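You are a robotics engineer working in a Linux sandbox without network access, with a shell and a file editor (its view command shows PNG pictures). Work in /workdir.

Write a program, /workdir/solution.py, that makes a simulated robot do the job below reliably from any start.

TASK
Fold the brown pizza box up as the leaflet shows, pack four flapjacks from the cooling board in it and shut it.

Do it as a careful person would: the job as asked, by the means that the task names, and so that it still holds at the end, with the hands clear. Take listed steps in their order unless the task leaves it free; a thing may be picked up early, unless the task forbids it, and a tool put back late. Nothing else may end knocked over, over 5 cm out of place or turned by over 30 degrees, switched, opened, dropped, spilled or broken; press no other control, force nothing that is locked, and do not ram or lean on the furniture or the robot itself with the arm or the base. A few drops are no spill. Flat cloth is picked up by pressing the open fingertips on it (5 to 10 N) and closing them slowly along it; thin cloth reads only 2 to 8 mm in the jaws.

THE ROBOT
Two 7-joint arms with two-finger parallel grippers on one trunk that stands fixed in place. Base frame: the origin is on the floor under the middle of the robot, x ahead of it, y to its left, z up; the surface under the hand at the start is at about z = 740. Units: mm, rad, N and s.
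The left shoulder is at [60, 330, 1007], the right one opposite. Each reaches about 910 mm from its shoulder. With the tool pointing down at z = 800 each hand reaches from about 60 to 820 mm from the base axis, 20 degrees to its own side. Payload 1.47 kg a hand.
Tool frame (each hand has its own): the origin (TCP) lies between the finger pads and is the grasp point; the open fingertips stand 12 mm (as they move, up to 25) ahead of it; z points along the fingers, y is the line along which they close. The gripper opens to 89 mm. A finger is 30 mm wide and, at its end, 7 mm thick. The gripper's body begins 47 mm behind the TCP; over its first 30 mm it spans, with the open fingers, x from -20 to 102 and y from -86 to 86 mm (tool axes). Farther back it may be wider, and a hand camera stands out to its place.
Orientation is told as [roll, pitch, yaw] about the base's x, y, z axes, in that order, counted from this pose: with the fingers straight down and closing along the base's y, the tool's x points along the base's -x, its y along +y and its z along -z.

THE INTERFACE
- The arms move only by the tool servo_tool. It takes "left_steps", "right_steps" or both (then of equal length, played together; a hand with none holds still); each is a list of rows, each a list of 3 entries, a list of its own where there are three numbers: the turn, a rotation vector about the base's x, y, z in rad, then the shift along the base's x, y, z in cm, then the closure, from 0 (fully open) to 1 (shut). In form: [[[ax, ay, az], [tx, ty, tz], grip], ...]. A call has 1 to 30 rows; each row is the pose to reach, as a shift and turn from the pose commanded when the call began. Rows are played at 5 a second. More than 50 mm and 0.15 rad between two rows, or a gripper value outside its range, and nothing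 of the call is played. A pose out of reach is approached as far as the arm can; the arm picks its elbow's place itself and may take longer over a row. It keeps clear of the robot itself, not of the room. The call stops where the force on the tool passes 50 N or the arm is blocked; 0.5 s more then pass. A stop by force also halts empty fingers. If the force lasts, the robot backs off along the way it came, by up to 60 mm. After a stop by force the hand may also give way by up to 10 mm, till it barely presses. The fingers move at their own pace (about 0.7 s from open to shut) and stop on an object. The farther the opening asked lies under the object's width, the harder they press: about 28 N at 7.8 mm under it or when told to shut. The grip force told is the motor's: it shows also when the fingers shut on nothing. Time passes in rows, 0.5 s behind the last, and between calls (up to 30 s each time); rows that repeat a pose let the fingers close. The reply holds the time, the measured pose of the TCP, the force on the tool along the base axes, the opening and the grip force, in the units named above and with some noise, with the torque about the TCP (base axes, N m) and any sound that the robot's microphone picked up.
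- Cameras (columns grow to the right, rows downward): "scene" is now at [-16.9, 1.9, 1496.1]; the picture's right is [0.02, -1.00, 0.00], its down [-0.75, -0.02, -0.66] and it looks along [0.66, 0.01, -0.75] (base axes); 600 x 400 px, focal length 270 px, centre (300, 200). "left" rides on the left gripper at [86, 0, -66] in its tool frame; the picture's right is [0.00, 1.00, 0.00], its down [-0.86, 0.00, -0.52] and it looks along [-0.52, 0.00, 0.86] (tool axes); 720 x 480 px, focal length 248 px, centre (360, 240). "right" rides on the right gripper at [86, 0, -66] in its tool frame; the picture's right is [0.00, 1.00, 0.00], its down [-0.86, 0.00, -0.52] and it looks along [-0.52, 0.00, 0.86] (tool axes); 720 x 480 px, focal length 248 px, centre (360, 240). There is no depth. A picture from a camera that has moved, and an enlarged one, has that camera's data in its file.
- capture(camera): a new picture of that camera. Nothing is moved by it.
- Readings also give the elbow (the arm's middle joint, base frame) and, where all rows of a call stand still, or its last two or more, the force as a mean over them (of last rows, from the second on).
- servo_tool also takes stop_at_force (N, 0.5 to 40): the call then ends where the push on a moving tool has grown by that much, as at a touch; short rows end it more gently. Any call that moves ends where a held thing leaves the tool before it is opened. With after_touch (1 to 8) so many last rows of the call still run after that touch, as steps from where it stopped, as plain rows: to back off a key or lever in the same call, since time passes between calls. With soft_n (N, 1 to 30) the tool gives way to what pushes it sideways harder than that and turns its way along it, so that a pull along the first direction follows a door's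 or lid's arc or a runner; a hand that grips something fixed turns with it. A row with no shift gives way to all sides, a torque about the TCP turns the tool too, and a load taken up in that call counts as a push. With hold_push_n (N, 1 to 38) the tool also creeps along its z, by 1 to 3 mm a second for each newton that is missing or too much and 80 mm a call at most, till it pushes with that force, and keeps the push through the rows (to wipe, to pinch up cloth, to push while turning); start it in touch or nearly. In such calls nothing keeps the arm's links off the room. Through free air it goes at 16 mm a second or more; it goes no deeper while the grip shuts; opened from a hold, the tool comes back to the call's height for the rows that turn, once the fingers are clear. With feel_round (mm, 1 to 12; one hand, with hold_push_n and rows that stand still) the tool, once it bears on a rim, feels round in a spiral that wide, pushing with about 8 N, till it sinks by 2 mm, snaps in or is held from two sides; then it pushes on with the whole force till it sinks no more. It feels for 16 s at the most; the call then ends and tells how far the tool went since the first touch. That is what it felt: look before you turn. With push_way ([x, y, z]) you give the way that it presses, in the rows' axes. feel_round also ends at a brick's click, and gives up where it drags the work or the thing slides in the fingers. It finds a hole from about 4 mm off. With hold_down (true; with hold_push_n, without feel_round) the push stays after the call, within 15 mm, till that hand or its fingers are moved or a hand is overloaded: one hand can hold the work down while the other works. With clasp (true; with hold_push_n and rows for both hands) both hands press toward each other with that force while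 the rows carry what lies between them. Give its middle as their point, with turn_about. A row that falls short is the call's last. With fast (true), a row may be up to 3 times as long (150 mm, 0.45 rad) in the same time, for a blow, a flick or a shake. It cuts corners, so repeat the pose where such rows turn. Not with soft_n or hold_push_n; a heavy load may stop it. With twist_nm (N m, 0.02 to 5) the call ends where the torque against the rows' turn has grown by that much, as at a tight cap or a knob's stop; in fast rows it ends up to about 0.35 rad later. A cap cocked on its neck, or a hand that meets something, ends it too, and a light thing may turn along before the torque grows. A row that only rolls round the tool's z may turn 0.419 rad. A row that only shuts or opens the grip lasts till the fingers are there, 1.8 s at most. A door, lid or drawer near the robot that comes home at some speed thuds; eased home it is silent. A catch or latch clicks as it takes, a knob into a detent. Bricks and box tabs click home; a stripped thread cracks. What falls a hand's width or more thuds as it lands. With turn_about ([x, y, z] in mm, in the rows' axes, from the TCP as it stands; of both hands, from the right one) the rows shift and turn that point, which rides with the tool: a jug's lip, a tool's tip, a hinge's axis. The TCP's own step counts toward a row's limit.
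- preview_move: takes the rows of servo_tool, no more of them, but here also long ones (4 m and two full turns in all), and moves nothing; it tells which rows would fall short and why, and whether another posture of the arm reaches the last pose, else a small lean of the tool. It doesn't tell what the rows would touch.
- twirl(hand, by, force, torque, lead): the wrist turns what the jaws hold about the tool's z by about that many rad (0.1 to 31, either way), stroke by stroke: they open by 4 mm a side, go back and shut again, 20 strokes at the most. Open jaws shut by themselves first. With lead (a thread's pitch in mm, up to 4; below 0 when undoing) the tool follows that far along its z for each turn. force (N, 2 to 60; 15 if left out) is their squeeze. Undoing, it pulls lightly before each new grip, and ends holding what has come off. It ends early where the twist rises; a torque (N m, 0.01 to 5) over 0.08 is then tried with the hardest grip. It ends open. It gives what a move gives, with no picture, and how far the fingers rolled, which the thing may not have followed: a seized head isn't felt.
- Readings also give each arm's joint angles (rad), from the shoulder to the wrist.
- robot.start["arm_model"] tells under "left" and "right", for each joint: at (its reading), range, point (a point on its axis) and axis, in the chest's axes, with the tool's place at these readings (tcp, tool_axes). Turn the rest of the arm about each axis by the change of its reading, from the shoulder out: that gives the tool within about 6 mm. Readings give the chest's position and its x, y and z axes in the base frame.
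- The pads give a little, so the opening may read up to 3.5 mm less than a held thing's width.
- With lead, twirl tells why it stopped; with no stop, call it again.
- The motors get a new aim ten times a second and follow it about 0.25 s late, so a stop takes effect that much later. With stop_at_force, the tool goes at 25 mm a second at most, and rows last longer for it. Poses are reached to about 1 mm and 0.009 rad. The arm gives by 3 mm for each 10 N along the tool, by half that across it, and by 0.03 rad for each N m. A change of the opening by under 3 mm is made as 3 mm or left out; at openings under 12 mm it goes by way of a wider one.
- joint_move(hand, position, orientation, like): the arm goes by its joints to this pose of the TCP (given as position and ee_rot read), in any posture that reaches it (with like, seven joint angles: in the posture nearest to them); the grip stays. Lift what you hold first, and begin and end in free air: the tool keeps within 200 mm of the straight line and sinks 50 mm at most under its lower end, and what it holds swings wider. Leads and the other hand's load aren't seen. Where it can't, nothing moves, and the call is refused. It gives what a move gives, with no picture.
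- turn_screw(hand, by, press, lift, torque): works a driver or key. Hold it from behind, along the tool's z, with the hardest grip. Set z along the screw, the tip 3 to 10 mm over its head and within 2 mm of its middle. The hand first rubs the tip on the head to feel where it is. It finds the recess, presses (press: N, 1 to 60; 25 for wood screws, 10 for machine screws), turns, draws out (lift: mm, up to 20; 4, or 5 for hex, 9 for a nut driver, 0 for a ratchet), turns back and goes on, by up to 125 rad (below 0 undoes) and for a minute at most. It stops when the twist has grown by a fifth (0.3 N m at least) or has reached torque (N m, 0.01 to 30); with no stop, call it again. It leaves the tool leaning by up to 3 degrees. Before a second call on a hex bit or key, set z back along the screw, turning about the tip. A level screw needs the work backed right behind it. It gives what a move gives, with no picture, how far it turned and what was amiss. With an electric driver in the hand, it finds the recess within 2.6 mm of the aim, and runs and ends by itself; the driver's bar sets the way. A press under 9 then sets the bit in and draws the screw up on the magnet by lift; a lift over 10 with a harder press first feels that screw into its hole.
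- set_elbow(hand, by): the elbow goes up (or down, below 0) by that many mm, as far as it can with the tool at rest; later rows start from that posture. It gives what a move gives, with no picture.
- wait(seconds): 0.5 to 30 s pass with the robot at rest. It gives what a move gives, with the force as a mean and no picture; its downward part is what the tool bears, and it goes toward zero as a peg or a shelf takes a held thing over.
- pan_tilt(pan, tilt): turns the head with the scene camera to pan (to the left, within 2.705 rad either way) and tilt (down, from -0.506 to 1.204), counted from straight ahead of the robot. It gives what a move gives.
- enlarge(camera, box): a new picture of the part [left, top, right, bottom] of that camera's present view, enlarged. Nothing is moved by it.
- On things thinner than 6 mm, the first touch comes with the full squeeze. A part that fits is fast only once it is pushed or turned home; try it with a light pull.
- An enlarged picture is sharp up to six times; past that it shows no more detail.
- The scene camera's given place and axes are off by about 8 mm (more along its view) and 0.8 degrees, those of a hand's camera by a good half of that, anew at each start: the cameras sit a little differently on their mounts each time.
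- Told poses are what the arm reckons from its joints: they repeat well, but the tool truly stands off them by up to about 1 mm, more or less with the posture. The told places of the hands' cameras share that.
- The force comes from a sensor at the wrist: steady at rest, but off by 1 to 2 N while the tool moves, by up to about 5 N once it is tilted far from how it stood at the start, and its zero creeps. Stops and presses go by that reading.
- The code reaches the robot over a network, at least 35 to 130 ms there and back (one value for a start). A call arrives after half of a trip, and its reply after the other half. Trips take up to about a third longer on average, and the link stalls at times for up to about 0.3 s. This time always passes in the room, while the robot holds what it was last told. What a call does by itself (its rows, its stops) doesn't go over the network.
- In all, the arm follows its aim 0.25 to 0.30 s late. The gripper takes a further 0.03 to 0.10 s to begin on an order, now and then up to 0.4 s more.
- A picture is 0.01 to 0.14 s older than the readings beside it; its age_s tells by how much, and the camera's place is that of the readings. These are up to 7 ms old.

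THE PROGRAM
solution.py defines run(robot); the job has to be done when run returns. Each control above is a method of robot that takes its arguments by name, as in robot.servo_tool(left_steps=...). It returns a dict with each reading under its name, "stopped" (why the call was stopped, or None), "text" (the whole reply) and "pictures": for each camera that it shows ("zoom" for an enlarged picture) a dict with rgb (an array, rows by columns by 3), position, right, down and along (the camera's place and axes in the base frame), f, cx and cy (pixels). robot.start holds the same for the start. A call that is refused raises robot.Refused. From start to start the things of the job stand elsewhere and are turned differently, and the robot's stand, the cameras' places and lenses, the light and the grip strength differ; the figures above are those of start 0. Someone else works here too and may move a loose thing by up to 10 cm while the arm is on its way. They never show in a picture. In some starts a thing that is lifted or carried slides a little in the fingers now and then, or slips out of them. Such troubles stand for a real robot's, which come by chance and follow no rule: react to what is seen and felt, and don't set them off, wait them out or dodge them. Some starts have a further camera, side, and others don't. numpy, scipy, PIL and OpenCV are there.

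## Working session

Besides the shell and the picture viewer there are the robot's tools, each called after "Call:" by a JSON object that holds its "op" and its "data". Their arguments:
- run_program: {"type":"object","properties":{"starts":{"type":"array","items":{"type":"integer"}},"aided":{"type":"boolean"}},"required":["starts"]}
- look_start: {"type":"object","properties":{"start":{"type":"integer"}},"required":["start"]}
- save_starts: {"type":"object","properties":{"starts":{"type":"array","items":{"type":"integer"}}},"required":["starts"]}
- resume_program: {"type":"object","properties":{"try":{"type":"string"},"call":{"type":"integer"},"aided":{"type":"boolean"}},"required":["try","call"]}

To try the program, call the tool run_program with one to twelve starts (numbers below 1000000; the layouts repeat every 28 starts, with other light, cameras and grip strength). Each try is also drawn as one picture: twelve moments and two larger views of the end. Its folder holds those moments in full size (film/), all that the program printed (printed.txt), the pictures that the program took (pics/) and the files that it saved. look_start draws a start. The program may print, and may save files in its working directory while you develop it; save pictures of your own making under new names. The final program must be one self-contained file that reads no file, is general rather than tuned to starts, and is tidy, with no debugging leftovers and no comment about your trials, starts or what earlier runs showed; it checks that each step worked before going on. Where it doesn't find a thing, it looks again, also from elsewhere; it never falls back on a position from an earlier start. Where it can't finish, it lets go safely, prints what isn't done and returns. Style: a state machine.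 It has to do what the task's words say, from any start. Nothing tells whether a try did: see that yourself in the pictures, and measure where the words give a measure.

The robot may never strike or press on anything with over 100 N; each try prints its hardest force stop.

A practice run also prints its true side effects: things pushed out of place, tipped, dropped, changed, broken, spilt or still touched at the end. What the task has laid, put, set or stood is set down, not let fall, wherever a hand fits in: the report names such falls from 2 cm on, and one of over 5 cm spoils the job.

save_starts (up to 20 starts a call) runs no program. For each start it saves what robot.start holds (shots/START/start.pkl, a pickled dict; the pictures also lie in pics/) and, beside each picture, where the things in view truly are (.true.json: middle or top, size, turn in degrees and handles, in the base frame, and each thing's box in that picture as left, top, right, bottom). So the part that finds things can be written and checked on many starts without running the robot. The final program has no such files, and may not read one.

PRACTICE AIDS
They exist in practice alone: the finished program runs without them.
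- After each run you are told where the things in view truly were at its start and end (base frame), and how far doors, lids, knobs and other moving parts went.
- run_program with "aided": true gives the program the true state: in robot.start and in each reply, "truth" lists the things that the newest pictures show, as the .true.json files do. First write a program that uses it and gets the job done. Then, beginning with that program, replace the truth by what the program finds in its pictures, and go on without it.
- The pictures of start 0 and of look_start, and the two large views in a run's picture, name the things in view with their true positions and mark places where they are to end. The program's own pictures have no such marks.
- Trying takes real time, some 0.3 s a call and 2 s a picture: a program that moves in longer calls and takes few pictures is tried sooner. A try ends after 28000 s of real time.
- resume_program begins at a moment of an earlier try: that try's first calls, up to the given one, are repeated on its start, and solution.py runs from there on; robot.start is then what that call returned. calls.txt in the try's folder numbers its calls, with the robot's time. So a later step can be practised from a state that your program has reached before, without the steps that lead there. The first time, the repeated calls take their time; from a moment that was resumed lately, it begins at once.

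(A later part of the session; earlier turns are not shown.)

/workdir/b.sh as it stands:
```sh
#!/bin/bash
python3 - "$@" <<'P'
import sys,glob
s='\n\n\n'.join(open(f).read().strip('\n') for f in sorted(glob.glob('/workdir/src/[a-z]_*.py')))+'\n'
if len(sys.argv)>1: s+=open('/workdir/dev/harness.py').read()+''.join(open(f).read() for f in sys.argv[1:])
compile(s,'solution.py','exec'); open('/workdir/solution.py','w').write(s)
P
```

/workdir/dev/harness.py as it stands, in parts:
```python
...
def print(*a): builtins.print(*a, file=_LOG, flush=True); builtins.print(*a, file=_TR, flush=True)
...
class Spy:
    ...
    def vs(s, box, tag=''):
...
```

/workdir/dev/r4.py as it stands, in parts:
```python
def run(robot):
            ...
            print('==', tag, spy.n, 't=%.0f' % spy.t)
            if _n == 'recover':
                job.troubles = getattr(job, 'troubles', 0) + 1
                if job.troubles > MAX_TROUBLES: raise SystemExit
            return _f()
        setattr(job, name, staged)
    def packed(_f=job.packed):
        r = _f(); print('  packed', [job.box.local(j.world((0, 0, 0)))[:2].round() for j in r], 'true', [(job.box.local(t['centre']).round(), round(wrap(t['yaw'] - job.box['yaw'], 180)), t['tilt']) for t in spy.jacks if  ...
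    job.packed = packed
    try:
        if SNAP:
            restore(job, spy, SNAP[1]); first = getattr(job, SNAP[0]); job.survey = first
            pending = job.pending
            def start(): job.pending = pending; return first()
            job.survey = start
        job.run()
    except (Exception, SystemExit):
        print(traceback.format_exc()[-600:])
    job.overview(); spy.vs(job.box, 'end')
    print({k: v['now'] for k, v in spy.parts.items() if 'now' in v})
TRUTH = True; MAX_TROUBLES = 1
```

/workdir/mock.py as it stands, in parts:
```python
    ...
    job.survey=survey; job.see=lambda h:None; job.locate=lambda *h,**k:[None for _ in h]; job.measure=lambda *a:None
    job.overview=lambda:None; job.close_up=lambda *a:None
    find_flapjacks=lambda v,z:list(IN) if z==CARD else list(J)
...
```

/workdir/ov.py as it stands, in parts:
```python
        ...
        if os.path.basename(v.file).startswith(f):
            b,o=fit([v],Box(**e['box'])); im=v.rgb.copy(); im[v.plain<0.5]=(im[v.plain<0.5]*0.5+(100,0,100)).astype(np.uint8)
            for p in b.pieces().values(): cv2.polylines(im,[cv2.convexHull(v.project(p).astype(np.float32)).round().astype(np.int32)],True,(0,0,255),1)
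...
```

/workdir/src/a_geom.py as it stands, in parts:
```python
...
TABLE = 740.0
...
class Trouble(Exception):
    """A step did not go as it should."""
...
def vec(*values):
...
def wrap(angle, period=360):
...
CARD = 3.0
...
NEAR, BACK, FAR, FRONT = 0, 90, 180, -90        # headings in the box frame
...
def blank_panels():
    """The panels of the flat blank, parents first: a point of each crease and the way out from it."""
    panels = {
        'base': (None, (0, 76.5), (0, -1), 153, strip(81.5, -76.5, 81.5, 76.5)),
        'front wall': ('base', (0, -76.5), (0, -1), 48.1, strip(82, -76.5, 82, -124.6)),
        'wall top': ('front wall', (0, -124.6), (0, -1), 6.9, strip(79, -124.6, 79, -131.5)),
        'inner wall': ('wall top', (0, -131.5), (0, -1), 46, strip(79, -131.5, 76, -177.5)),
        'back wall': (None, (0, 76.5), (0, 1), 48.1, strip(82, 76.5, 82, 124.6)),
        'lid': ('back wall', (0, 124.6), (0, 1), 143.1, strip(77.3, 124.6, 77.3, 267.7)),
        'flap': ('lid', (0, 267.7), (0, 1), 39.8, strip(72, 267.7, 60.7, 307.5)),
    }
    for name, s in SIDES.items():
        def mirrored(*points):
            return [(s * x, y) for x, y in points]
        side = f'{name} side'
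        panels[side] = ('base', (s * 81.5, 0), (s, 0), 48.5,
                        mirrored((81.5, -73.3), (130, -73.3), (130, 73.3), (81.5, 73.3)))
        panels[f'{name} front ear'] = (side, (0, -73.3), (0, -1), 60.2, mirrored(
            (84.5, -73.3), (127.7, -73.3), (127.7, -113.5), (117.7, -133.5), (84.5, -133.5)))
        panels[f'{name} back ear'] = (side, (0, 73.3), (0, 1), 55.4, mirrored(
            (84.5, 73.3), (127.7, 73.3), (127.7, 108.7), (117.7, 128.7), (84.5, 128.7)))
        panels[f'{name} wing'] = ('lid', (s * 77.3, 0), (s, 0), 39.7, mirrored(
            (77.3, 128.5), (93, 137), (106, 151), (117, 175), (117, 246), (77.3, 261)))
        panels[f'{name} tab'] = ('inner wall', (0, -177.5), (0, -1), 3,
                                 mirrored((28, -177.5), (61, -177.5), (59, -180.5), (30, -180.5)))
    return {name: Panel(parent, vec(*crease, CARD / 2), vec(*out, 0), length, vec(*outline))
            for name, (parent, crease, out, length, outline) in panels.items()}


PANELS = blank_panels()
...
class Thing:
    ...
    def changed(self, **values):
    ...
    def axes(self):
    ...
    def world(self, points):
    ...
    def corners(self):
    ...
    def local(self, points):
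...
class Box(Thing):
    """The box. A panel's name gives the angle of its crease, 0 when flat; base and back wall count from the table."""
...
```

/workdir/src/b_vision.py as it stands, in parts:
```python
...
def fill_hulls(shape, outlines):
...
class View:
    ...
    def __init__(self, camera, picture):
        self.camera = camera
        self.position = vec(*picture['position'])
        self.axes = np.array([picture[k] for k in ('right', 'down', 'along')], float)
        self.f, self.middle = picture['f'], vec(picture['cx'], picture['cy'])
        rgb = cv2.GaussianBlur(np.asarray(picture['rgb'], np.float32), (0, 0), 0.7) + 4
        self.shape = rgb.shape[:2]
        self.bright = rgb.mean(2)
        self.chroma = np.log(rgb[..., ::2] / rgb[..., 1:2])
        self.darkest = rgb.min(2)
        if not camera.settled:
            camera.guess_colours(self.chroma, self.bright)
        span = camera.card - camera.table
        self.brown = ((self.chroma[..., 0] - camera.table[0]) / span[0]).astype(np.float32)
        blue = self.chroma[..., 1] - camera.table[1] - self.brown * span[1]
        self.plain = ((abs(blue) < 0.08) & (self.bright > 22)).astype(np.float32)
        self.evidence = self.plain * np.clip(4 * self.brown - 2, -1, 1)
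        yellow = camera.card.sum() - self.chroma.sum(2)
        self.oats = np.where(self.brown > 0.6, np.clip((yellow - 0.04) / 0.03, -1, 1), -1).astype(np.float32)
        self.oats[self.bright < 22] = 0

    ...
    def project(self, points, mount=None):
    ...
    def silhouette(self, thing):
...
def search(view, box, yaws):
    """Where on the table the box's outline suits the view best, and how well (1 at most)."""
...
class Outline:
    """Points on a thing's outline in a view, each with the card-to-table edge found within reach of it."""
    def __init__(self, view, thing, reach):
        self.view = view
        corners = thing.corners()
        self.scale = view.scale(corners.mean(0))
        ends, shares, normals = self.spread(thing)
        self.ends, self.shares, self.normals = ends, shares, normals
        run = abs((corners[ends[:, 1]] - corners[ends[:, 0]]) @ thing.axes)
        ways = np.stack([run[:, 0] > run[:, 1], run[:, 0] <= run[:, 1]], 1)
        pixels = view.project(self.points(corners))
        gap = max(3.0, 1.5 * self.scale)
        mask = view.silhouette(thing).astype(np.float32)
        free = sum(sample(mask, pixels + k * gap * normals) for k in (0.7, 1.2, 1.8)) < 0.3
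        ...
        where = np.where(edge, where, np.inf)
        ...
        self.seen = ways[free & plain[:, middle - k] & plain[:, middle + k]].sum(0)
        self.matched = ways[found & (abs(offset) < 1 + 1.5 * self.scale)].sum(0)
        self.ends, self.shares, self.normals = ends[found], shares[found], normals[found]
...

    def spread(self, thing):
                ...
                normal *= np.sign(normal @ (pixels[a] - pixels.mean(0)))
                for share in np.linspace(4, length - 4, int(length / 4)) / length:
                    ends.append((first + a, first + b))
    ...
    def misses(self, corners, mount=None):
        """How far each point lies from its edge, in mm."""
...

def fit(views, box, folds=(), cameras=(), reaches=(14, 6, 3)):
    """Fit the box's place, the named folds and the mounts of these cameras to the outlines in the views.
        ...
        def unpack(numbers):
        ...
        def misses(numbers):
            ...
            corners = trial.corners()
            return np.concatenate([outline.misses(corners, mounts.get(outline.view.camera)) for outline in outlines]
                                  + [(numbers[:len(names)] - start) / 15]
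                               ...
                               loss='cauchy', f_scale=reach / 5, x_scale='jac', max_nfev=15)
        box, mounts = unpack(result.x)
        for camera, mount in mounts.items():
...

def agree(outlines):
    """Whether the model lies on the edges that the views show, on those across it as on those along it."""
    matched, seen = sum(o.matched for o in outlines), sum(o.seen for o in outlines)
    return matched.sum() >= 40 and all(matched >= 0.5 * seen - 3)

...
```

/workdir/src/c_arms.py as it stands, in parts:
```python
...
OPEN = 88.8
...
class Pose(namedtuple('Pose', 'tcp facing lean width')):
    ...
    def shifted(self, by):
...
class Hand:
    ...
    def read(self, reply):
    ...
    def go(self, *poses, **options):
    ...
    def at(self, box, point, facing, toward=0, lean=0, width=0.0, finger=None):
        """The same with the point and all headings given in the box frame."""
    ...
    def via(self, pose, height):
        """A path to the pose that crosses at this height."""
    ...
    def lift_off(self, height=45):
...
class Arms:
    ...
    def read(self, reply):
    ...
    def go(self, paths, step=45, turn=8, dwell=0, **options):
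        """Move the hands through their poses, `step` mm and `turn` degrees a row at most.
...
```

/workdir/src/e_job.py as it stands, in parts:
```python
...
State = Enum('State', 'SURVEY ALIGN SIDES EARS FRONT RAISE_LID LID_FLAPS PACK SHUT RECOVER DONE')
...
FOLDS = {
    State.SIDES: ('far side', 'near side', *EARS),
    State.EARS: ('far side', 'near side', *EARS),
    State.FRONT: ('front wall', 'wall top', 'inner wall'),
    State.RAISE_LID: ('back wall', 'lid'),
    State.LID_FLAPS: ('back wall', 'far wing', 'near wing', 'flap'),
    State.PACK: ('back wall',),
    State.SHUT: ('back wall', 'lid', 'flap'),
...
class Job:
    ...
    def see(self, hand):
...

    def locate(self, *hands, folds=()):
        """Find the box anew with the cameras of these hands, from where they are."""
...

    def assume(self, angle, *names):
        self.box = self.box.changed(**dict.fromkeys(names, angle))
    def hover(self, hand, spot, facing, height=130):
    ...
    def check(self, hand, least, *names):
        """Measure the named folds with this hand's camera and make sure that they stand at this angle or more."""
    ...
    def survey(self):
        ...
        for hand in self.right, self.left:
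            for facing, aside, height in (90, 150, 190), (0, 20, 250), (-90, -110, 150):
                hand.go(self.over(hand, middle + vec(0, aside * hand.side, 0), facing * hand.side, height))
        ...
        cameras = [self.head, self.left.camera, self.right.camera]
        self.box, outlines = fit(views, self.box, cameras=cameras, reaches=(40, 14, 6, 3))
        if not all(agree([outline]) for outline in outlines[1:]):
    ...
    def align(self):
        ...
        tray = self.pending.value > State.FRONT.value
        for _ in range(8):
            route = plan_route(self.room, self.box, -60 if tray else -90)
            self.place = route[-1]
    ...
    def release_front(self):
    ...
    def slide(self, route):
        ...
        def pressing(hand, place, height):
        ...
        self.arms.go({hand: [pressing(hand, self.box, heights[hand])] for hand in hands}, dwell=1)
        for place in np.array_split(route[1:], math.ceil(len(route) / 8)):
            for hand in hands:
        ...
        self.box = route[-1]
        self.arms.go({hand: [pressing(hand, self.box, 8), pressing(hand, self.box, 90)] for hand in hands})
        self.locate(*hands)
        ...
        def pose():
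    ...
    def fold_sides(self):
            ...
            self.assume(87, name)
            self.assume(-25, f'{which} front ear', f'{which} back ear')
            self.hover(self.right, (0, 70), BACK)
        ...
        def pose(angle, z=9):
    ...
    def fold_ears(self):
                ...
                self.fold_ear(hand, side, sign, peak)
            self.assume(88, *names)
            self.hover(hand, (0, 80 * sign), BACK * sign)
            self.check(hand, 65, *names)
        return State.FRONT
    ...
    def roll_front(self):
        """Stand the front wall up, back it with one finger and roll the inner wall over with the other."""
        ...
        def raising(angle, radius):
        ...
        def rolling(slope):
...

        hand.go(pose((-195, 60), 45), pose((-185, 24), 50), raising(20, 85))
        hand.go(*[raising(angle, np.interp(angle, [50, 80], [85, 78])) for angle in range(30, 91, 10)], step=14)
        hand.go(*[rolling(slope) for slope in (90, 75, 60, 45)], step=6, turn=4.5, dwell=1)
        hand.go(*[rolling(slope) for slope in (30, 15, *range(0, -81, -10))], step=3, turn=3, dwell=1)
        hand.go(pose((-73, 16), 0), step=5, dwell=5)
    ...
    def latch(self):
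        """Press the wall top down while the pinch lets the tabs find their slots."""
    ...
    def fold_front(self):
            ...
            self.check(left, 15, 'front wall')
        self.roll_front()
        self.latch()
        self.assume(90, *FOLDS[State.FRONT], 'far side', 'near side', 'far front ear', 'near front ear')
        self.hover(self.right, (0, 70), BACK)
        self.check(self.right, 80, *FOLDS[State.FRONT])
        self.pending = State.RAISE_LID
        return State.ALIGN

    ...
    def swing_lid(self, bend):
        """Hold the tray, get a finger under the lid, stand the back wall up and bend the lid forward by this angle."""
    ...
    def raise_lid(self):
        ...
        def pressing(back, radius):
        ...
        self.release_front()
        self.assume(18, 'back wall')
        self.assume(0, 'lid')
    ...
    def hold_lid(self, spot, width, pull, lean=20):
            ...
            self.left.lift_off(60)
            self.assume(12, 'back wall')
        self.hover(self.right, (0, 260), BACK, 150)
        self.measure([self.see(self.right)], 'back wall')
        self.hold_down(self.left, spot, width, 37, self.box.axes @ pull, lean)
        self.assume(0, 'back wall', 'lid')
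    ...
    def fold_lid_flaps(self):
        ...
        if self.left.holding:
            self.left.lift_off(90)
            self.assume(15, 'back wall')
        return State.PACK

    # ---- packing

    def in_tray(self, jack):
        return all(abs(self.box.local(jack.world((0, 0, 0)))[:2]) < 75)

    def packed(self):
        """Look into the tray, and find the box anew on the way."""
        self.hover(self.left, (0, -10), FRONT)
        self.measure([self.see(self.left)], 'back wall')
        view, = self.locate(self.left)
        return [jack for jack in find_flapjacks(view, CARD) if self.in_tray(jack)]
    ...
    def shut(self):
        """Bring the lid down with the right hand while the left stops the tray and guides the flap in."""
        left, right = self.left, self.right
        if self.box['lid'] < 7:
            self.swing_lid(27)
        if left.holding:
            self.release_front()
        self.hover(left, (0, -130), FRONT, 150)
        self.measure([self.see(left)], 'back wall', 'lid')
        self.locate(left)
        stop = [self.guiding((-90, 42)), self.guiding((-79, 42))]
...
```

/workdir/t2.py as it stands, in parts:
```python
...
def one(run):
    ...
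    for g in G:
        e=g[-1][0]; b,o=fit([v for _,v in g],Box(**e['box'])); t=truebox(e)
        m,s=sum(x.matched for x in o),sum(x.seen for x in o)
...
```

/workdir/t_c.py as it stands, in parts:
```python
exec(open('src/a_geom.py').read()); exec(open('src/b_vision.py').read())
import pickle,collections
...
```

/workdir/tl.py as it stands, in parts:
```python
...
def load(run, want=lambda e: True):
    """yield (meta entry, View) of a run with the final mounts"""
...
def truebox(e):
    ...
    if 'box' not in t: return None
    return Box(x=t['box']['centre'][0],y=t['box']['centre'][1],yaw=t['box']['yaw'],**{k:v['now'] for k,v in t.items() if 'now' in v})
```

View /tmp/m.png

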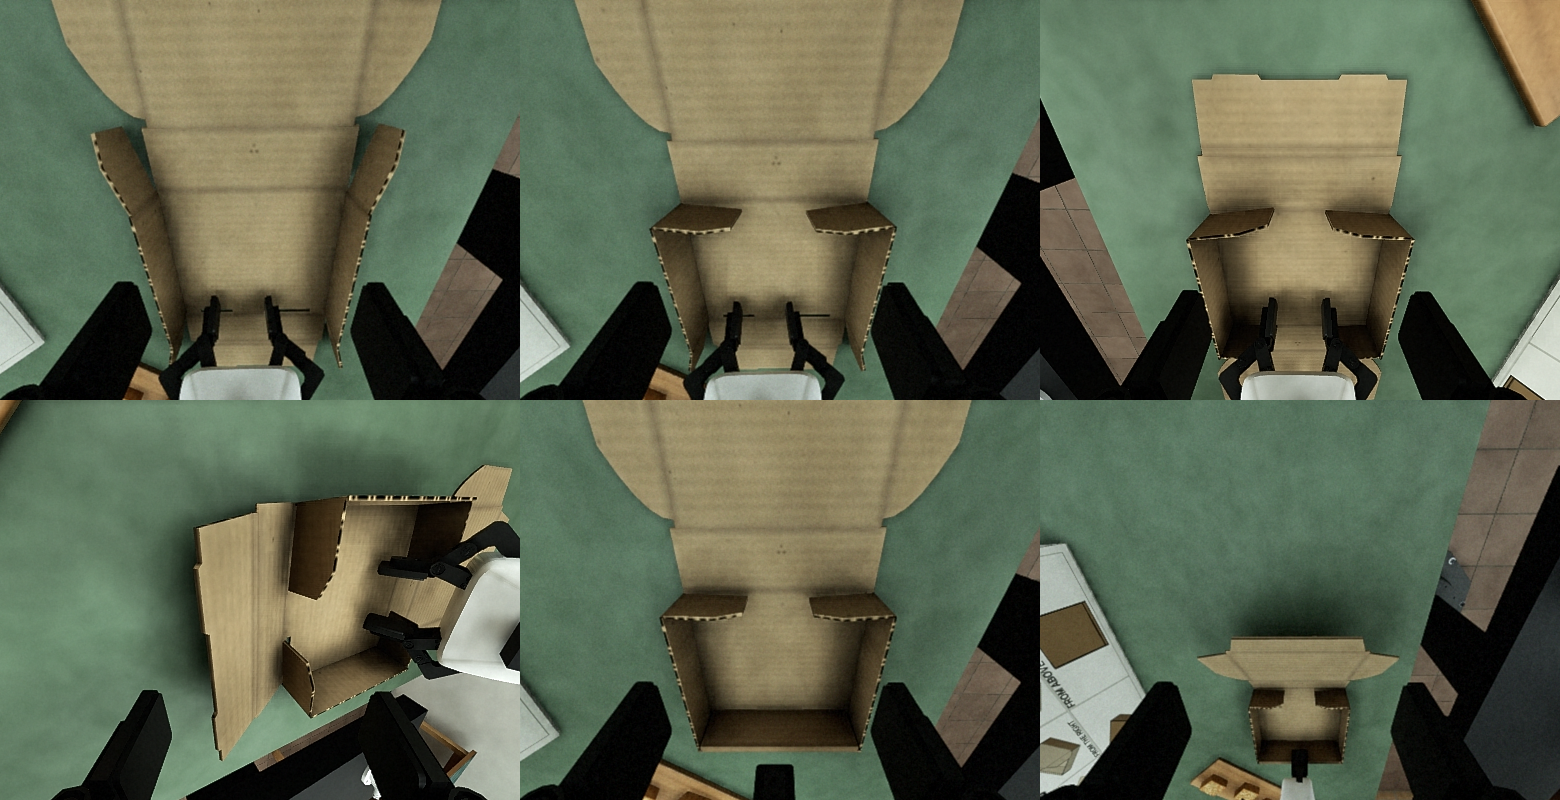

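```bash
cd /workdir; python3 - <<'P'
p='src/b_vision.py'; s=open(p).read()
def rep(a,b):
    global s
    assert s.count(a)==1,a
    s=s.replace(a,b)
rep('''        self.plain = ((abs(blue) < 0.08) & (self.bright > 22)).astype(np.float32)
''','''        shade = 0.25 * np.clip(self.brown, 0, 1)
        self.plain = ((blue < 0.08) & (blue > -0.08 - shade) & (self.bright > 22)).astype(np.float32)
''')
rep('''int(length / 4)) / length''','''int(min(length, np.linalg.norm(along)) / 4)) / length''')
rep('''abs(offset) < 1 + 1.5 * self.scale''','''abs(offset) < 2.5 + 1.5 * self.scale''')
rep('''def agree(outlines):''','''def fit_folds(views, box, names):
    """Try the named folds through their range for the angles that explain the views best.

    Card should show where the model lies, and be dark where a wall of the open tray stands.
    """
    darks = []
    for view in views:
        card = (view.evidence > 0.5) & (view.silhouette(box) > 0)
        lit = np.percentile(view.bright[card], 80) if card.any() else 255
        darks.append((view.evidence > 0.5) * np.clip(6 - 10 * view.bright / lit, -1, 1))

    def worth(trial):
        pieces = trial.pieces()
        steep = [name for name, piece in pieces.items() if name not in ('back wall', 'lid', 'flap')
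                 and piece[-1, 2] - piece[len(piece) // 2 - 1, 2] < 0.5 * CARD]
        total = -sum(abs(trial[name] - box[name]) for name in names)
        for view, dark in zip(views, darks):
            pixels = {name: view.project(piece) - 0.5 for name, piece in pieces.items()}
            total += cv2.sumElems(view.evidence * fill_hulls(view.shape, pixels.values()))[0]
            if 'lid' not in names:
                total += cv2.sumElems(dark * fill_hulls(view.shape, [pixels[name] for name in steep]))[0]
        return total

    best = box
    for name in names:
        group = [n for n in (PANELS[name].parent, name) if n in names]
        least = -24 if 'ear' in name.split() else 0
        coarse = itertools.product(*[range(least if n == name else 0, 110, 6 * len(group)) for n in group])
        best = max([best, *(best.changed(**dict(zip(group, angles))) for angles in coarse)], key=worth)
        for step in 4, 2, 1:
            fine = itertools.product(*[(best[n], max(best[n] - step, least), best[n] + step) for n in group])
            best = max([best.changed(**dict(zip(group, angles))) for angles in fine], key=worth)
    return best


def agree(outlines):''')
open(p,'w').write(s)
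p='tl.py'; s=open(p).read()
rep("""    return Box(x=t['box']['centre'][0],y=t['box']['centre'][1],yaw=t['box']['yaw'],**{k:v['now'] for k,v in t.items() if 'now' in v})""",
"""    b=Box(**{**e['box'],**dict(x=t['box']['centre'][0],y=t['box']['centre'][1],yaw=t['box']['yaw']),**{k:v['now'] for k,v in t.items() if 'now' in v}})
    L=b.changed(x=0,y=0,yaw=0).pieces(); K=[k for k in t if k in L and 'now' in t[k]]
    if len(K)>=5:
        mid=lambda k:(PANELS[k].outline.min(0)+PANELS[k].outline.max(0))/2
        def centre(k):
            o=np.c_[PANELS[k].outline,np.ones(len(PANELS[k].outline))]; A=np.linalg.lstsq(o,(L[k][:len(o)]+L[k][len(o):])/2,rcond=None)[0]; return (np.r_[mid(k),1]@A)[:2]
        P=np.array([centre(k) for k in K]+[(0,0)]); Q=np.array([t[k]['centre'][:2] for k in K]+[t['box']['centre'][:2]]); p=(P-P.mean(0))@[1,1j]; q=(Q-Q.mean(0))@[1,1j]
        z=(q*p.conj()).sum(); z/=abs(z); o=Q.mean(0)@[1,1j]-z*(P.mean(0)@[1,1j]); b=b.changed(x=o.real,y=o.imag,yaw=np.degrees(np.angle(z)))
    b.known=[k for k in t if 'now' in t[k]]
    return b""")
open(p,'w').write(s)
P
sed -i "s/b,o=fit(\[v for _,v in g\],Box(\*\*e\['box'\])); t=truebox(e)/b,o=fit([v for _,v in g],Box(**{k:(-12 if x==-25 else x) for k,x in e['box'].items()})); t=truebox(e)/; s/R\[:16\]/R[:8]/" t2.py
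python3 t2.py 065_start{0,2,3,8,19}
cat > t3.py <<'P'
exec(open('tl.py').read())
from multiprocessing import Pool
def one(run):
    out=[]
    for e,v in load(run,lambda e:e['cam']!='scene' and e['state'] not in('survey','SURVEY','align','ALIGN') and (len(sys.argv[1])<2 or sys.argv[1] in e['where'])):
        t=truebox(e)
        if t is None: continue
        b=Box(**{**t.values,**{k:e['box'][k] for k in('x','y','yaw')}})
        b=fit([v],b)[0]
        for k in t.known:
            c=v.project(t.pieces()[k].mean(0))
            if not(60<c[0]<660 and 30<c[1]<310) or k in('wall top','inner wall'): continue
            r=fit_folds([v],b.changed(**{k:90 if t[k]<45 else 0}),[k])
            out.append((k.replace('far ','').replace('near ',''),t[k],r[k],run,e['n'],e['where'][-3:-1]))
    return out
R=sum(Pool(2).map(one,sys.argv[2:]),[])
for k in sorted({r[0] for r in R}):
    for lo,hi in((-40,20),(20,70),(70,130)):
        d=np.array([r[2]-r[1] for r in R if r[0]==k and lo<=r[1]<hi])
        if len(d): print(k,lo,hi,len(d),np.percentile(d,[0,10,50,90,100]))
for r in sorted(R,key=lambda r:-abs(r[2]-r[1]))[:8]: print(r)
P
time python3 t3.py check 065_start{0,2,8,19}
```

```text
0.04 065_start19 33 slide ['041_left.png', '042_right.png'] [79  3] [118 162] [-12.   -0.3   0.6]
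0.12 065_start0 46 slide ['057_left.png', '058_right.png'] [15 36] [126 323] [ 8.2 10.9 19.2]
0.13 065_start8 233 hold_down ['272_left.png', '273_right.png'] [16 60] [150 170] [-0.5  2.6  1.2]
0.41 065_start3 38 hold_down ['046_left.png', '047_right.png'] [73 75] [ 88 188] [ 5.1 -1.5 -1.6]
0.42 065_start3 58 hold_down ['071_left.png', '072_right.png'] [69 76] [ 85 188] [ 4.8 -1.7 -1.7]
0.43 065_start0 165 fold_ears ['198_left.png'] [46 49] [ 46 122] [0.2 1.2 0.3]
0.49 065_start2 134 hold_down ['162_left.png', '163_right.png'] [103 117] [158 243] [-1.4 -5.9 -0.9]
0.53 065_start0 161 hold_down ['192_left.png', '193_right.png'] [122 109] [144 213] [0.3 1.2 0.3]
64 [[ 0.6  1.   0.5]
 [ 1.9  2.1  1.3]
 [12.  10.9 19.2]]
back ear -40 20 16 [-3.  -1.8  0.5  1.   2. ]
back ear 70 130 12 [-6.9 -6.3 -4.4  9.5 22.6]
back wall -40 20 13 [0. 0. 0. 0. 1.]
flap -40 20 1 [-1.4 -1.4 -1.4 -1.4 -1.4]
front ear 70 130 4 [-4.8 -3.9 -1.8 -1.1 -0.8]
front wall -40 20 1 [0. 0. 0. 0. 0.]
front wall 20 70 1 [-0.8 -0.8 -0.8 -0.8 -0.8]
side -40 20 5 [-3.2 -1.9  0.  28.2 47. ]
side 70 130 23 [0.4 0.8 1.5 2.4 9.9]
('side', 0.0, 47, '065_start19', 68, ['fold_sides', 'check'])
('back ear', 92.4, 115, '065_start8', 184, ['fold_front', 'check'])
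('side', 84.1, 94, '065_start8', 184, ['fold_front', 'check'])
('back ear', 92.3, 102, '065_start8', 222, ['raise_lid', 'check'])
('back ear', 93.8, 101, '065_start8', 222, ['raise_lid', 'check'])
('back ear', 93.9, 87, '065_start8', 202, ['fold_front', 'check'])
('back ear', 92.4, 86, '065_start8', 202, ['fold_front', 'check'])
('back ear', 93.5, 88, '065_start0', 156, ['fold_ears', 'check'])
real	0m3.958s
user	0m5.602s
sys	0m0.204s
```

```bash
cd /workdir; grep "^#3[0-9] " runs/065_start19/log.txt | cut -c1-120; sed -i "s/b,o=fit(\[v\],Box(\*\*e\['box'\]))/b=truebox(e); o=[Outline(v,b,3)]/" ov.py; python3 ov.py 065_start19/041 065_start3/046 065_start0/198 065_start2/162
```

```text
#33 t=56 slide:locate (537 -92 182.1) err (-0.3 -1.1 1.1) tilt 0
#36 t=58 slide:locate (537 -92 182.1) err (-0.3 -1.1 1.1) tilt 0
```

View /tmp/m.png

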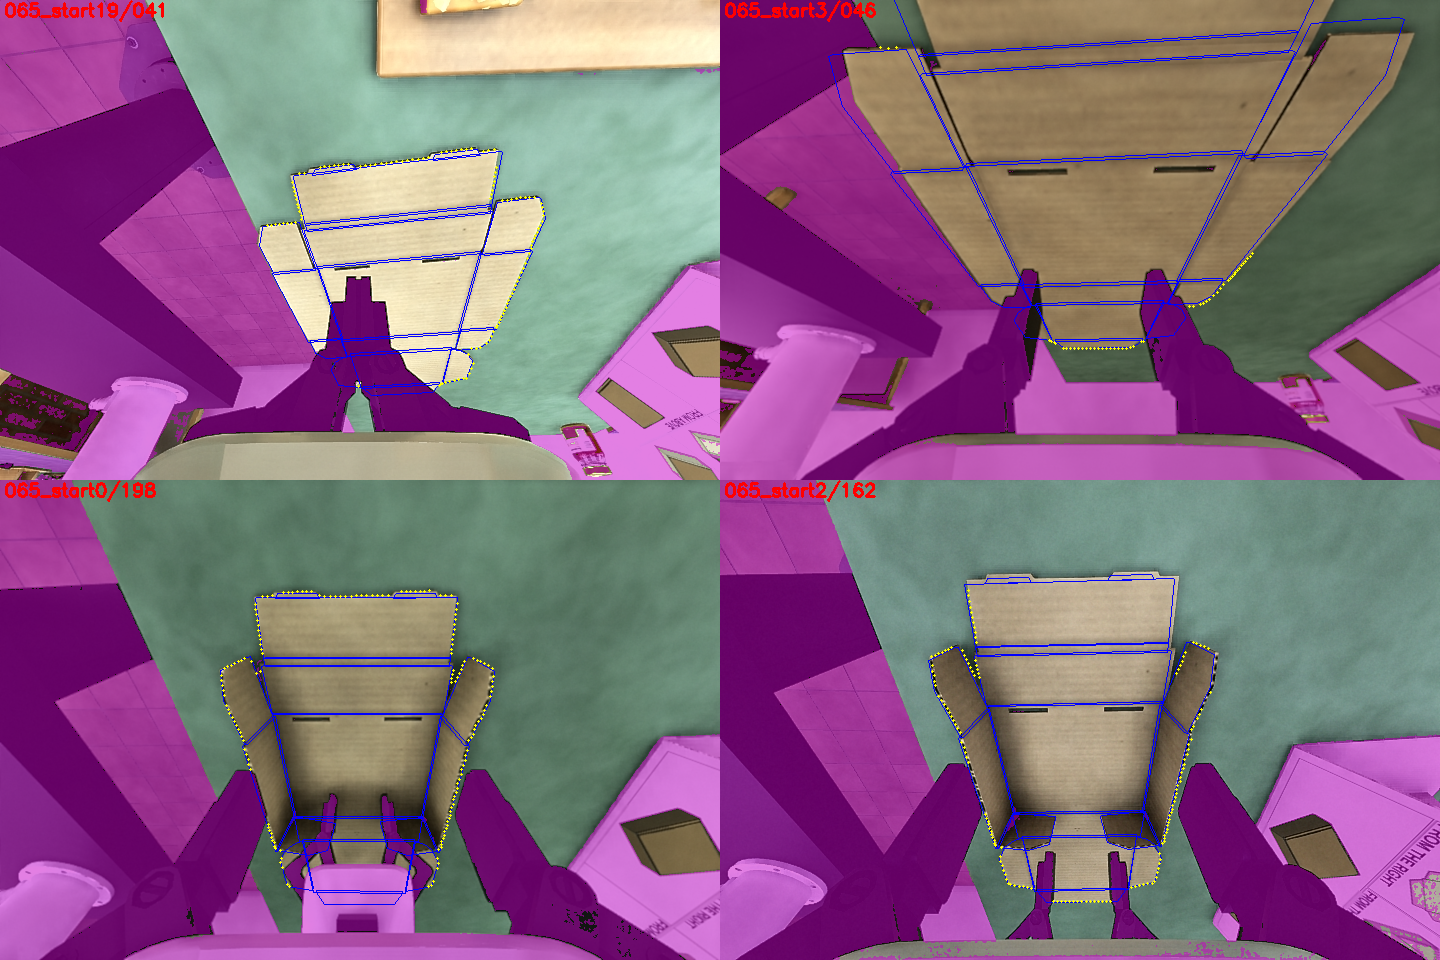

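```bash
cd /workdir; sed -i 's/cameras=(), reaches=(14, 6, 3))/cameras=(), reaches=(25, 12, 6, 3))/' src/b_vision.py; cat > t4.py <<'P'
exec(open('tl.py').read())
np.set_printoptions(precision=2)
from multiprocessing import Pool
def one(run):
    L=list(load(run,lambda e:e['state'] in('survey','SURVEY')))[:8]; V=[v for e,v in L]; t=truebox(L[0][0])
    cams=[V[0].camera,V[-1].camera,V[2].camera]; out=[run]
    out.append('  run  %s | %s'%(cams[1].mount,cams[2].mount))
    for c in cams: c.mount=np.zeros(7)
    b0=fit(V[:1],search(V[0],Box(),range(0,360,4))[0])[0]
    for tag,b,reaches in (('new',b0,(40,25,14,6,3)),('true',t,(14,6,3))):
        for c in cams: c.mount=np.zeros(7)
        b,o=fit(V,b,cameras=cams,reaches=reaches)
        out.append('  %-4s %s | %s err %s rms %s'%(tag,cams[1].mount,cams[2].mount,vec(b['x']-t['x'],b['y']-t['y'],wrap(b['yaw']-t['yaw'])),' '.join('%d/%d'%(x.matched.sum(),x.seen.sum()) for x in o)))
    return '\n'.join(out)
for r in Pool(2).map(one,sys.argv[1:]): print(r)
P
python3 t4.py 065_start{0,2,3,8,19}
```

```text
065_start0
  run  [ 0.13  0.17  0.04  0.14 -0.7  -3.91  1.13] | [-0.03 -0.43 -0.22 -2.6   2.17  8.51 -0.04]
  new  [ 0.12  0.19  0.02  0.27 -0.66 -3.54  0.99] | [-0.02 -0.4  -0.24 -2.37  2.09  8.81 -0.16] err [-0.19  0.74  0.29] rms 75/78 315/315 218/218 257/257 209/209 215/216 266/266 198/202
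  true [ 0.12  0.19  0.02  0.26 -0.67 -3.56  1.  ] | [-0.02 -0.4  -0.24 -2.36  2.09  8.8  -0.16] err [-0.19  0.74  0.29] rms 75/78 315/315 218/218 257/257 209/209 215/216 266/266 198/202
065_start2
  run  [ 0.34  0.24 -0.51  1.95  3.49 -1.3   2.22] | [-0.25  0.38 -0.93  4.41 -1.25 -8.1   2.27]
  new  [ 0.34  0.28 -0.57  2.13  3.46 -1.16  2.16] | [-0.24  0.42 -0.97  4.67 -1.32 -8.03  2.27] err [ 0.1   1.24 -0.17] rms 55/72 260/324 195/196 199/199 177/185 165/169 206/206 177/177
  true [ 0.34  0.28 -0.57  2.13  3.47 -1.15  2.16] | [-0.25  0.42 -0.97  4.67 -1.32 -8.04  2.27] err [ 0.11  1.24 -0.17] rms 55/72 260/324 195/196 199/199 178/186 166/170 206/206 177/177
065_start3
  run  [ 0.45  1.34 -0.87  1.85  0.87 -4.34  1.49] | [-0.68  0.55 -1.5  10.76  1.98  4.61 -2.41]
  new  [ 0.5   1.38 -0.9   2.15  0.46 -3.97  1.39] | [-0.69  0.61 -1.53 11.08  1.91  4.92 -2.54] err [ 2.43 -0.96 -1.13] rms 55/78 255/297 168/171 181/190 192/197 172/178 178/188 155/156
  true [ 0.5   1.38 -0.9   2.16  0.46 -3.97  1.39] | [-0.69  0.61 -1.53 11.09  1.92  4.92 -2.54] err [ 2.43 -0.96 -1.13] rms 55/78 255/297 168/171 181/190 192/198 173/179 178/188 155/156
065_start8
  run  [ 0.13 -0.24  0.12 -2.39 -1.59 -6.43  1.82] | [ 0.38  0.52 -0.28  6.66  4.85  6.95 -0.01]
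  new  [ 0.12 -0.22  0.12 -2.25 -1.5  -6.36  1.8 ] | [ 0.36  0.54 -0.29  6.74  5.04  6.69  0.08] err [ 0.04 -1.31 -0.  ] rms 65/70 284/280 195/205 204/204 227/227 186/187 204/205 231/237
  true [ 0.12 -0.22  0.12 -2.26 -1.5  -6.36  1.8 ] | [ 0.36  0.53 -0.29  6.73  5.04  6.68  0.08] err [ 0.04 -1.31 -0.  ] rms 65/70 284/280 195/205 204/204 227/227 186/187 204/205 231/237
065_start19
  run  [-0.14 -0.54  0.2  -2.9  -2.81 -8.92 -0.31] | [ 0.    0.09 -0.1  -5.99 -2.1   1.04  1.11]
  new  [-0.15 -0.54  0.16 -2.95 -2.72 -9.12 -0.21] | [-0.03  0.06 -0.11 -6.1  -1.91  1.25  1.06] err [-0.43  0.13  0.45] rms 49/50 297/297 210/210 194/194 220/223 191/191 262/262 228/239
  true [-0.15 -0.54  0.16 -2.94 -2.72 -9.12 -0.21] | [-0.03  0.06 -0.11 -6.1  -1.91  1.25  1.06] err [-0.43  0.13  0.45] rms 49/50 297/297 210/210 194/194 220/222 190/190 262/262 228/239
```

```bash
cd /workdir; cat > t4.py <<'P'
exec(open('tl.py').read())
np.set_printoptions(precision=2)
from multiprocessing import Pool
BIAS=[0.0]
_m=Outline.misses
def mm(self,corners,mount=None): return _m(self,corners,mount)+BIAS[0]/self.scale
Outline.misses=mm
def one(run):
    A=list(load(run,lambda e:True)); L=[x for x in A if x[0]['state'] in('survey','SURVEY')][:8]; V=[v for e,v in L]; t=truebox(L[0][0])
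    cams=[V[0].camera,V[-1].camera,V[2].camera]; out=[]; D=[c.doubt.copy() for c in cams]
    later=[(truebox(e),v) for e,v in A[8:] if e['cam']!='scene' and 'locate' in e['where'] and truebox(e) is not None][:24]
    for k,bias in VAR:
        BIAS[0]=bias
        for c,d in zip(cams,D): c.mount=np.zeros(7); c.doubt=d/k
        b,o=fit(V,t,cameras=cams,reaches=(14,6,3))
        res=np.sqrt(np.mean(np.concatenate([np.clip(x.misses(b.corners()),-2,2) for x in o[2:]])**2))
        E=[]
        for tb,v in later:
            f=fit([v],tb,reaches=(12,6,3))[0]; p=tb.local(v.position+v.axes[2]*(TABLE-v.position[2])/v.axes[2,2])
            E.append([np.linalg.norm(f.world(p)-tb.world(p)),abs(wrap(f['yaw']-tb['yaw']))])
        out.append([res,wrap(b['yaw']-t['yaw']),*np.percentile(E,85,axis=0)])
    return out
VAR=[(k,b) for k in(1,3,6) for b in(-0.4,0,0.4)]
R=np.array(Pool(2).map(one,sys.argv[1:]))
for i,v in enumerate(VAR): print(v,'res',R[:,i,0].mean().round(3),'yaw',R[:,i,1],'pos',R[:,i,2],'ang',R[:,i,3])
P
time python3 t4.py 065_start{0,2,3,8,19} 061_start{2,19}
```

```text
(1, -0.4) res 0.685 yaw [ 0.23 -0.16 -1.13  0.03  0.38 -0.5   0.05] pos [2.12 4.19 5.13 3.78 2.55 4.07 2.56] ang [0.28 0.71 1.62 0.51 0.67 0.74 0.38]
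(1, 0) res 0.667 yaw [ 0.29 -0.17 -1.13 -0.    0.45 -0.45  0.1 ] pos [2.17 4.17 5.11 3.43 2.59 3.63 2.33] ang [0.33 0.84 1.62 0.52 0.77 0.6  0.4 ]
(1, 0.4) res 0.656 yaw [ 0.36 -0.23 -1.02 -0.07  0.54 -0.48  0.27] pos [2.04 4.07 6.78 2.87 2.62 3.33 2.35] ang [0.36 0.82 1.76 0.55 0.84 0.63 0.61]
(3, -0.4) res 0.667 yaw [ 0.24 -0.19 -0.98  0.03  0.35 -0.47  0.06] pos [2.12 4.23 4.85 3.79 2.52 2.9  2.57] ang [0.28 0.74 1.48 0.5  0.66 0.72 0.39]
(3, 0) res 0.648 yaw [ 0.29 -0.22 -0.98 -0.    0.45 -0.58  0.09] pos [2.18 4.1  4.86 3.43 2.58 3.17 2.32] ang [0.33 0.81 1.48 0.52 0.77 0.83 0.39]
(3, 0.4) res 0.659 yaw [ 0.34 -0.27 -0.96 -0.07  0.53 -0.48  0.23] pos [2.02 4.09 6.7  2.86 2.62 3.25 2.29] ang [0.35 0.87 1.71 0.55 0.84 0.62 0.57]
(6, -0.4) res 0.663 yaw [ 0.22 -0.18 -1.05  0.03  0.35 -0.5   0.07] pos [2.1  4.21 4.94 3.78 2.52 3.05 2.56] ang [0.28 0.72 1.55 0.51 0.66 0.77 0.39]
(6, 0) res 0.661 yaw [ 0.3  -0.22 -0.65  0.02  0.37 -0.42  0.09] pos [2.15 4.07 5.69 3.44 2.41 3.54 2.31] ang [0.33 0.8  1.63 0.5  0.69 0.56 0.39]
(6, 0.4) res 0.644 yaw [ 0.34 -0.21 -0.51 -0.02  0.48 -0.42  0.22] pos [2.   4.03 5.34 2.83 2.54 2.76 2.28] ang [0.35 0.8  1.67 0.51 0.79 0.64 0.56]
real	1m50.536s
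user	3m34.187s
sys	0m0.898s
```

```bash
cd /workdir; cat > t5.py <<'P'
exec(open('tl.py').read())
np.set_printoptions(precision=1)
from multiprocessing import Pool
def truemount(S):
    c=S[0][1].camera
    for reach in (14,6,3):
        O=[(Outline(v,t,reach),t.corners()) for t,v in S]
        c.mount=least_squares(lambda m:np.concatenate([o.misses(k,m) for o,k in O]),c.mount,loss='cauchy',f_scale=reach/4,x_scale='jac',max_nfev=20).x
def one(run):
    A=list(load(run,lambda e:True)); out=[run]
    for cam in('left','right'):
        S=[(truebox(e),v,e) for e,v in A if e['cam']==cam and truebox(e) is not None and len(truebox(e).known)>=5 and e['state'] in('survey','align','fold_sides')][:14]
        old=S[0][1].camera.mount.copy(); truemount([s[:2] for s in S]); out.append(' %s survey %s true %s'%(cam,old,S[0][1].camera.mount))
        row=[]
        for tb,v,e in S[:9]:
            f=fit([v],tb,reaches=(12,6,3))[0]; p=tb.local(v.position+v.axes[2]*(TABLE-v.position[2])/v.axes[2,2])
            row.append('%s%s'%(e['state'][0],np.r_[(f.world(p)-tb.world(p))[:2],wrap(f['yaw']-tb['yaw'])]))
        out.append('   '+' '.join(row))
    return '\n'.join(out)
for r in Pool(2).map(one,sys.argv[1:]): print(r)
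P
time python3 t5.py 065_start{2,3,8}
```

```text
065_start2
 left survey [ 0.3  0.2 -0.5  1.9  3.5 -1.3  2.2] true [ 0.  -0.2 -0.3 -1.6  5.8  5.2  0.2]
   s[ 0.  -0.9 -0.1] s[0.2 0.6 0.2] s[1.7 3.4 0.3] a[0.6 0.3 0.2] a[-0.1  0.3  0. ] f[ 0.9 -0.3  0.1] f[ 0.2 -0.5  0.1] a[0.  0.2 0.1] a[-0.2  0.   0. ]
 right survey [-0.3  0.4 -0.9  4.4 -1.2 -8.1  2.3] true [-0.2 -0.2 -0.8  0.3 -1.6 -4.8  1.2]
   s[0.2 1.  0.1] s[0.4 0.4 0.1] s[-0.8 -1.  -0.1] a[-0.   0.2  0.1] a[-0.3  0.2 -0. ] f[ 0.2 -1.2 -0. ] f[ 0.2 -1.4 -0. ] f[ 0.  -1.3 -0.1] f[ 0.  -1.3 -0.1]
065_start3
 left survey [ 0.4  1.3 -0.9  1.8  0.9 -4.3  1.5] true [ 0.7  0.3  0.2 -6.5 -0.1 -6.4  2.4]
   s[ 0.3 -1.7  0.1] s[ 0.5 -0.5  0.2] s[ 3.9 -0.8  0.2] a[ 0.1 -0.  -0.1] a[-0.8  0.2 -0.3] f[-0.  0. -0.] f[-0.1 -0.2 -0.1]
 right survey [-0.7  0.6 -1.5 10.8  2.   4.6 -2.4] true [ 0.  -0.3 -0.5  4.7 -1.5 -8.9  1.6]
   s[0.2 0.  0. ] s[0.1 0.1 0.1] s[-0.2  2.7 -0.1] a[-0.1 -0.2  0.1] a[0.3 0.3 0.1] f[-0.8 -0.8 -0.1] f[-0.6 -0.8 -0.1]
065_start8
 left survey [ 0.1 -0.2  0.1 -2.4 -1.6 -6.4  1.8] true [-0.4 -0.5  0.5 -4.9  2.1  0.  -0.5]
   s[ 0.8  0.  -0.1] s[ 0.   0.9 -0. ] s[1.8 1.8 0. ] a[0.1 0.5 0.1] a[0.2 0.4 0.1] a[-0.1  0.2  0. ] a[ 0.2 -0.1  0. ] f[ 0.  -1.2 -0.1] f[-0.2 -0.9  0.1]
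 right survey [ 0.4  0.5 -0.3  6.7  4.9  6.9 -0. ] true [ 0.6  0.1 -0.   3.4  3.4  5.2  0.5]
   s[ 0.5 -0.2  0.1] s[-0.3  0.1  0. ] s[-0.6  1.1 -0.2] a[0.5 0.1 0.1] a[0.6 0.6 0.2] a[0.3 0.3 0.1] a[0.  0.1 0. ] f[-0.3 -0.7 -0.1] f[-0.3 -0.6 -0. ]
real	0m6.665s
user	0m10.104s
sys	0m0.738s
```

```bash
cd /workdir; cat > ed.py <<'P'
class F:
    def __init__(s,p): s.p='/workdir/'+p; s.s=open(s.p).read()
    def rep(s,a,b):
        assert s.s.count(a)==1,(s.s.count(a),a)
        s.s=s.s.replace(a,b); open(s.p,'w').write(s.s)
    def between(s,a,b,new):
        i=s.s.index(a); j=s.s.index(b,i); s.s=s.s[:i]+new+s.s[j:]; open(s.p,'w').write(s.s)
P
python3 - <<'P'
from ed import F
v=F('src/b_vision.py')
v.between('''            return np.concatenate([outline.misses''','''        box, mounts = unpack(result.x)''','''            gaps = np.concatenate([outline.misses(corners, mounts.get(outline.view.camera)) for outline in outlines])
            softened = np.sign(gaps) * np.sqrt(np.log1p((5 * gaps / reach) ** 2)) * reach / 5
            return np.concatenate([softened / 3, (numbers[:len(names)] - start) / 40,
                                   *[mount / camera.doubt for camera, mount in mounts.items()]])

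        result = least_squares(misses, np.concatenate([start, *[camera.mount for camera in cameras]]),
                               x_scale='jac', max_nfev=20)
''')
v.rep("all(matched >= 0.5 * seen - 3)","all(matched >= 0.4 * seen - 3)")
j=F('src/e_job.py')
j.between('''    def locate(self''','''    def assume(''','''    def locate(self, *hands):
        """Find the box anew with the cameras of these hands, from where they are."""
        views = [self.see(hand) for hand in hands]
        box, outlines = fit(views, self.box, [name for name in ('back wall', 'lid') if 2 < self.box[name] < 80])
        if not agree(outlines):
            raise Trouble('the box is not where it was')
        self.box = box
        return views

    def measure(self, views, *names):
        self.box = fit_folds(views, self.box, names)

''')
j.rep("(90, 150, 190), (0, 20, 250), (-90, -110, 150):","(90, 150, 190), (90, -50, 110), (0, -20, 260), (0, 90, 120):")
j.rep("reaches=(40, 14, 6, 3)","reaches=(40, 25, 12, 6, 3)")
j.rep("for _ in range(8):\n            route","for _ in range(14):\n            route")
j.between("        for place in np.array_split(route[1:]","        self.arms.go({hand: [pressing(hand, self.box, 8)",'''        for leg in np.array_split(route[1:], math.ceil(len(route) / 5)):
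            for hand in hands:
                heights[hand] -= np.clip((9 - hand.force[2]) / 3.3, -2, 2)
            self.arms.go({hand: [pressing(hand, step, heights[hand]) for step in leg] for hand in hands}, step=20)
            self.box = fit([self.see(hand) for hand in hands], leg[-1])[0]
            if np.linalg.norm(self.box.corners() - leg[-1].corners(), axis=1).max() > 22:
                break
''')
j.rep("[pressing(hand, self.box, 8), pressing(hand, self.box, 90)]","[pressing(hand, leg[-1], 8), pressing(hand, leg[-1], 90)]")
j.rep("self.assume(-25, f'{which} front ear'","self.assume(-12, f'{which} front ear'")
j.rep("            self.assume(88, *names)\n","            self.assume(88, *names)\n            self.assume(83, 'far side', 'near side')\n")
j.rep('''        self.roll_front()
        self.latch()
        self.assume(90, *FOLDS[State.FRONT], 'far side', 'near side', 'far front ear', 'near front ear')
        self.hover(self.right, (0, 70), BACK)
        self.check(self.right, 80, *FOLDS[State.FRONT])
''','''        self.roll_front()
        self.latch()
        self.assume(90, *FOLDS[State.FRONT], 'far side', 'near side', 'far front ear', 'near front ear')
        self.hover(self.right, (0, 20), BACK)
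        self.locate(self.right)
        self.check(self.right, 78, 'front wall')
''')
j.between("        hand.go(pose((-195, 60), 45)","        hand.go(*[rolling(slope) for slope in (30, 15",'''        if self.box['wall top'] < 25:
            hand.go(pose((-195, 60), 45), pose((-185, 24), 50), raising(20, 85))
            hand.go(*[raising(angle, np.interp(angle, [50, 80], [85, 78])) for angle in range(30, 91, 10)], step=14)
            hand.go(*[rolling(slope) for slope in (90, 75, 60, 45)], step=6, turn=4.5, dwell=1)
        else:
            hand.go(*hand.via(rolling(45).shifted(self.box.axes @ vec(0, -65, 0)), 110))
            hand.go(rolling(45), step=8)
''')
j.rep("self.assume(18, 'back wall')","self.assume(8, 'back wall')")
j.rep("            self.assume(12, 'back wall')\n        self.hover(self.right, (0, 260), BACK, 150)\n        self.measure([self.see(self.right)], 'back wall')\n","            self.assume(6, 'back wall')\n        self.hover(self.right, (0, 260), BACK, 150)\n")
j.rep('''            self.left.lift_off(90)
            self.assume(15, 'back wall')
        return State.PACK
''','''            self.left.lift_off(90)
            self.assume(6, 'back wall')
        self.prop_lid()
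        return State.PACK

    def prop_lid(self):
        """Leave the lid half raised and creased, ready to be shut."""
        if self.box['back wall'] < 25:
            self.swing_lid(27)
            self.right.go(self.right.at(self.box, (0, 260, 260), BACK, width=OPEN))
            self.check(self.right, 25, 'back wall')
        if self.left.holding:
            self.release_front()
''')
j.rep('''        if self.box['lid'] < 7:
            self.swing_lid(27)
        if left.holding:
            self.release_front()
        self.hover(left, (0, -130), FRONT, 150)
        self.measure([self.see(left)], 'back wall', 'lid')
''','''        self.prop_lid()
        self.hover(left, (0, -60), FRONT, 150)
''')
j.rep('''        self.measure([self.see(self.left)], 'back wall')
        view, = self.locate''','''        view, = self.locate''')
j.rep("State.PACK: ('back wall',),","State.PACK: ('back wall', 'lid'),")
r=F('dev/r4.py'); r.rep("TRUTH = True","TRUTH = False")
r.rep("    job.packed = packed\n","""    job.packed = packed
    def fit2(views, box, *a, _f=fit, **k):
        r = _f(views, box, *a, **k)
        if traceback.extract_stack()[-2].name == 'slide': spy.vs(r[0], '  leg to %.0f %s/%s' % (box['yaw'] % 360, sum(o.matched for o in r[1]), sum(o.seen for o in r[1])))
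        return r
    globals()['fit'] = fit2
""")
P
cat > lg.sh <<'P'
#!/bin/bash
# lg.sh RUN [n] [pattern to drop]
grep -v "^ *File\|^ *\^\|^ *~\|Traceback\|^ *return\|^ *if \|^ *state\|^ *job\|^$\|^SystemExit" /workdir/runs/$1/log.txt | grep -v "${3:-zzzz}" | sed 's/ tilt 0//; s/staged\///; s/; the commanded pose is now the measured one//' | cut -c1-${W:-150} | tail -${2:-30}
P
sed -i 's/job.overview=lambda:None;/job.overview=lambda:None; fit=lambda v,b,*a,**k:(b,[]);/' mock.py; python3 mock.py 0 3 2>&1 | grep -v "close\|z 73" | tail; python3 t2.py 065_start{0,8,19} | tail -9; ./b.sh dev/r4.py
```

```text
  put -1 31 42.0 0 85
  put 1 31 42.0 0 92
The box is folded, packed and shut.
0 t=597 526.5 -60.0
  put -1 -28 52.0 29 1
  put 1 -28 52.0 12 8
  put -1 31 42.0 0 88
  put 1 31 42.0 0 95
The box is folded, packed and shut.
3 t=572 508.5 40.0
0.43 065_start0 165 fold_ears ['198_left.png'] [46 50] [ 46 123] [0.2 1.2 0.3]
0.53 065_start0 161 hold_down ['192_left.png', '193_right.png'] [123 109] [145 213] [0.3 1.2 0.3]
0.57 065_start19 77 fold_sides ['096_right.png'] [22 85] [44 89] [ 1.5 -0.7  0.7]
0.60 065_start8 164 fold_ears ['197_left.png'] [48 60] [ 49 105] [ 1.   2.6 -0.4]
0.60 065_start19 73 hold_down ['090_left.png', '091_right.png'] [76 99] [ 93 170] [ 1.1 -0.7  0.8]
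0.66 065_start19 114 fold_sides ['139_right.png'] [20 78] [35 85] [ 2.  -1.3  0.6]
48 [[ 0.6  0.9  0.4]
 [ 1.5  2.2  1. ]
 [ 6.9 15.8 18.1]]
```

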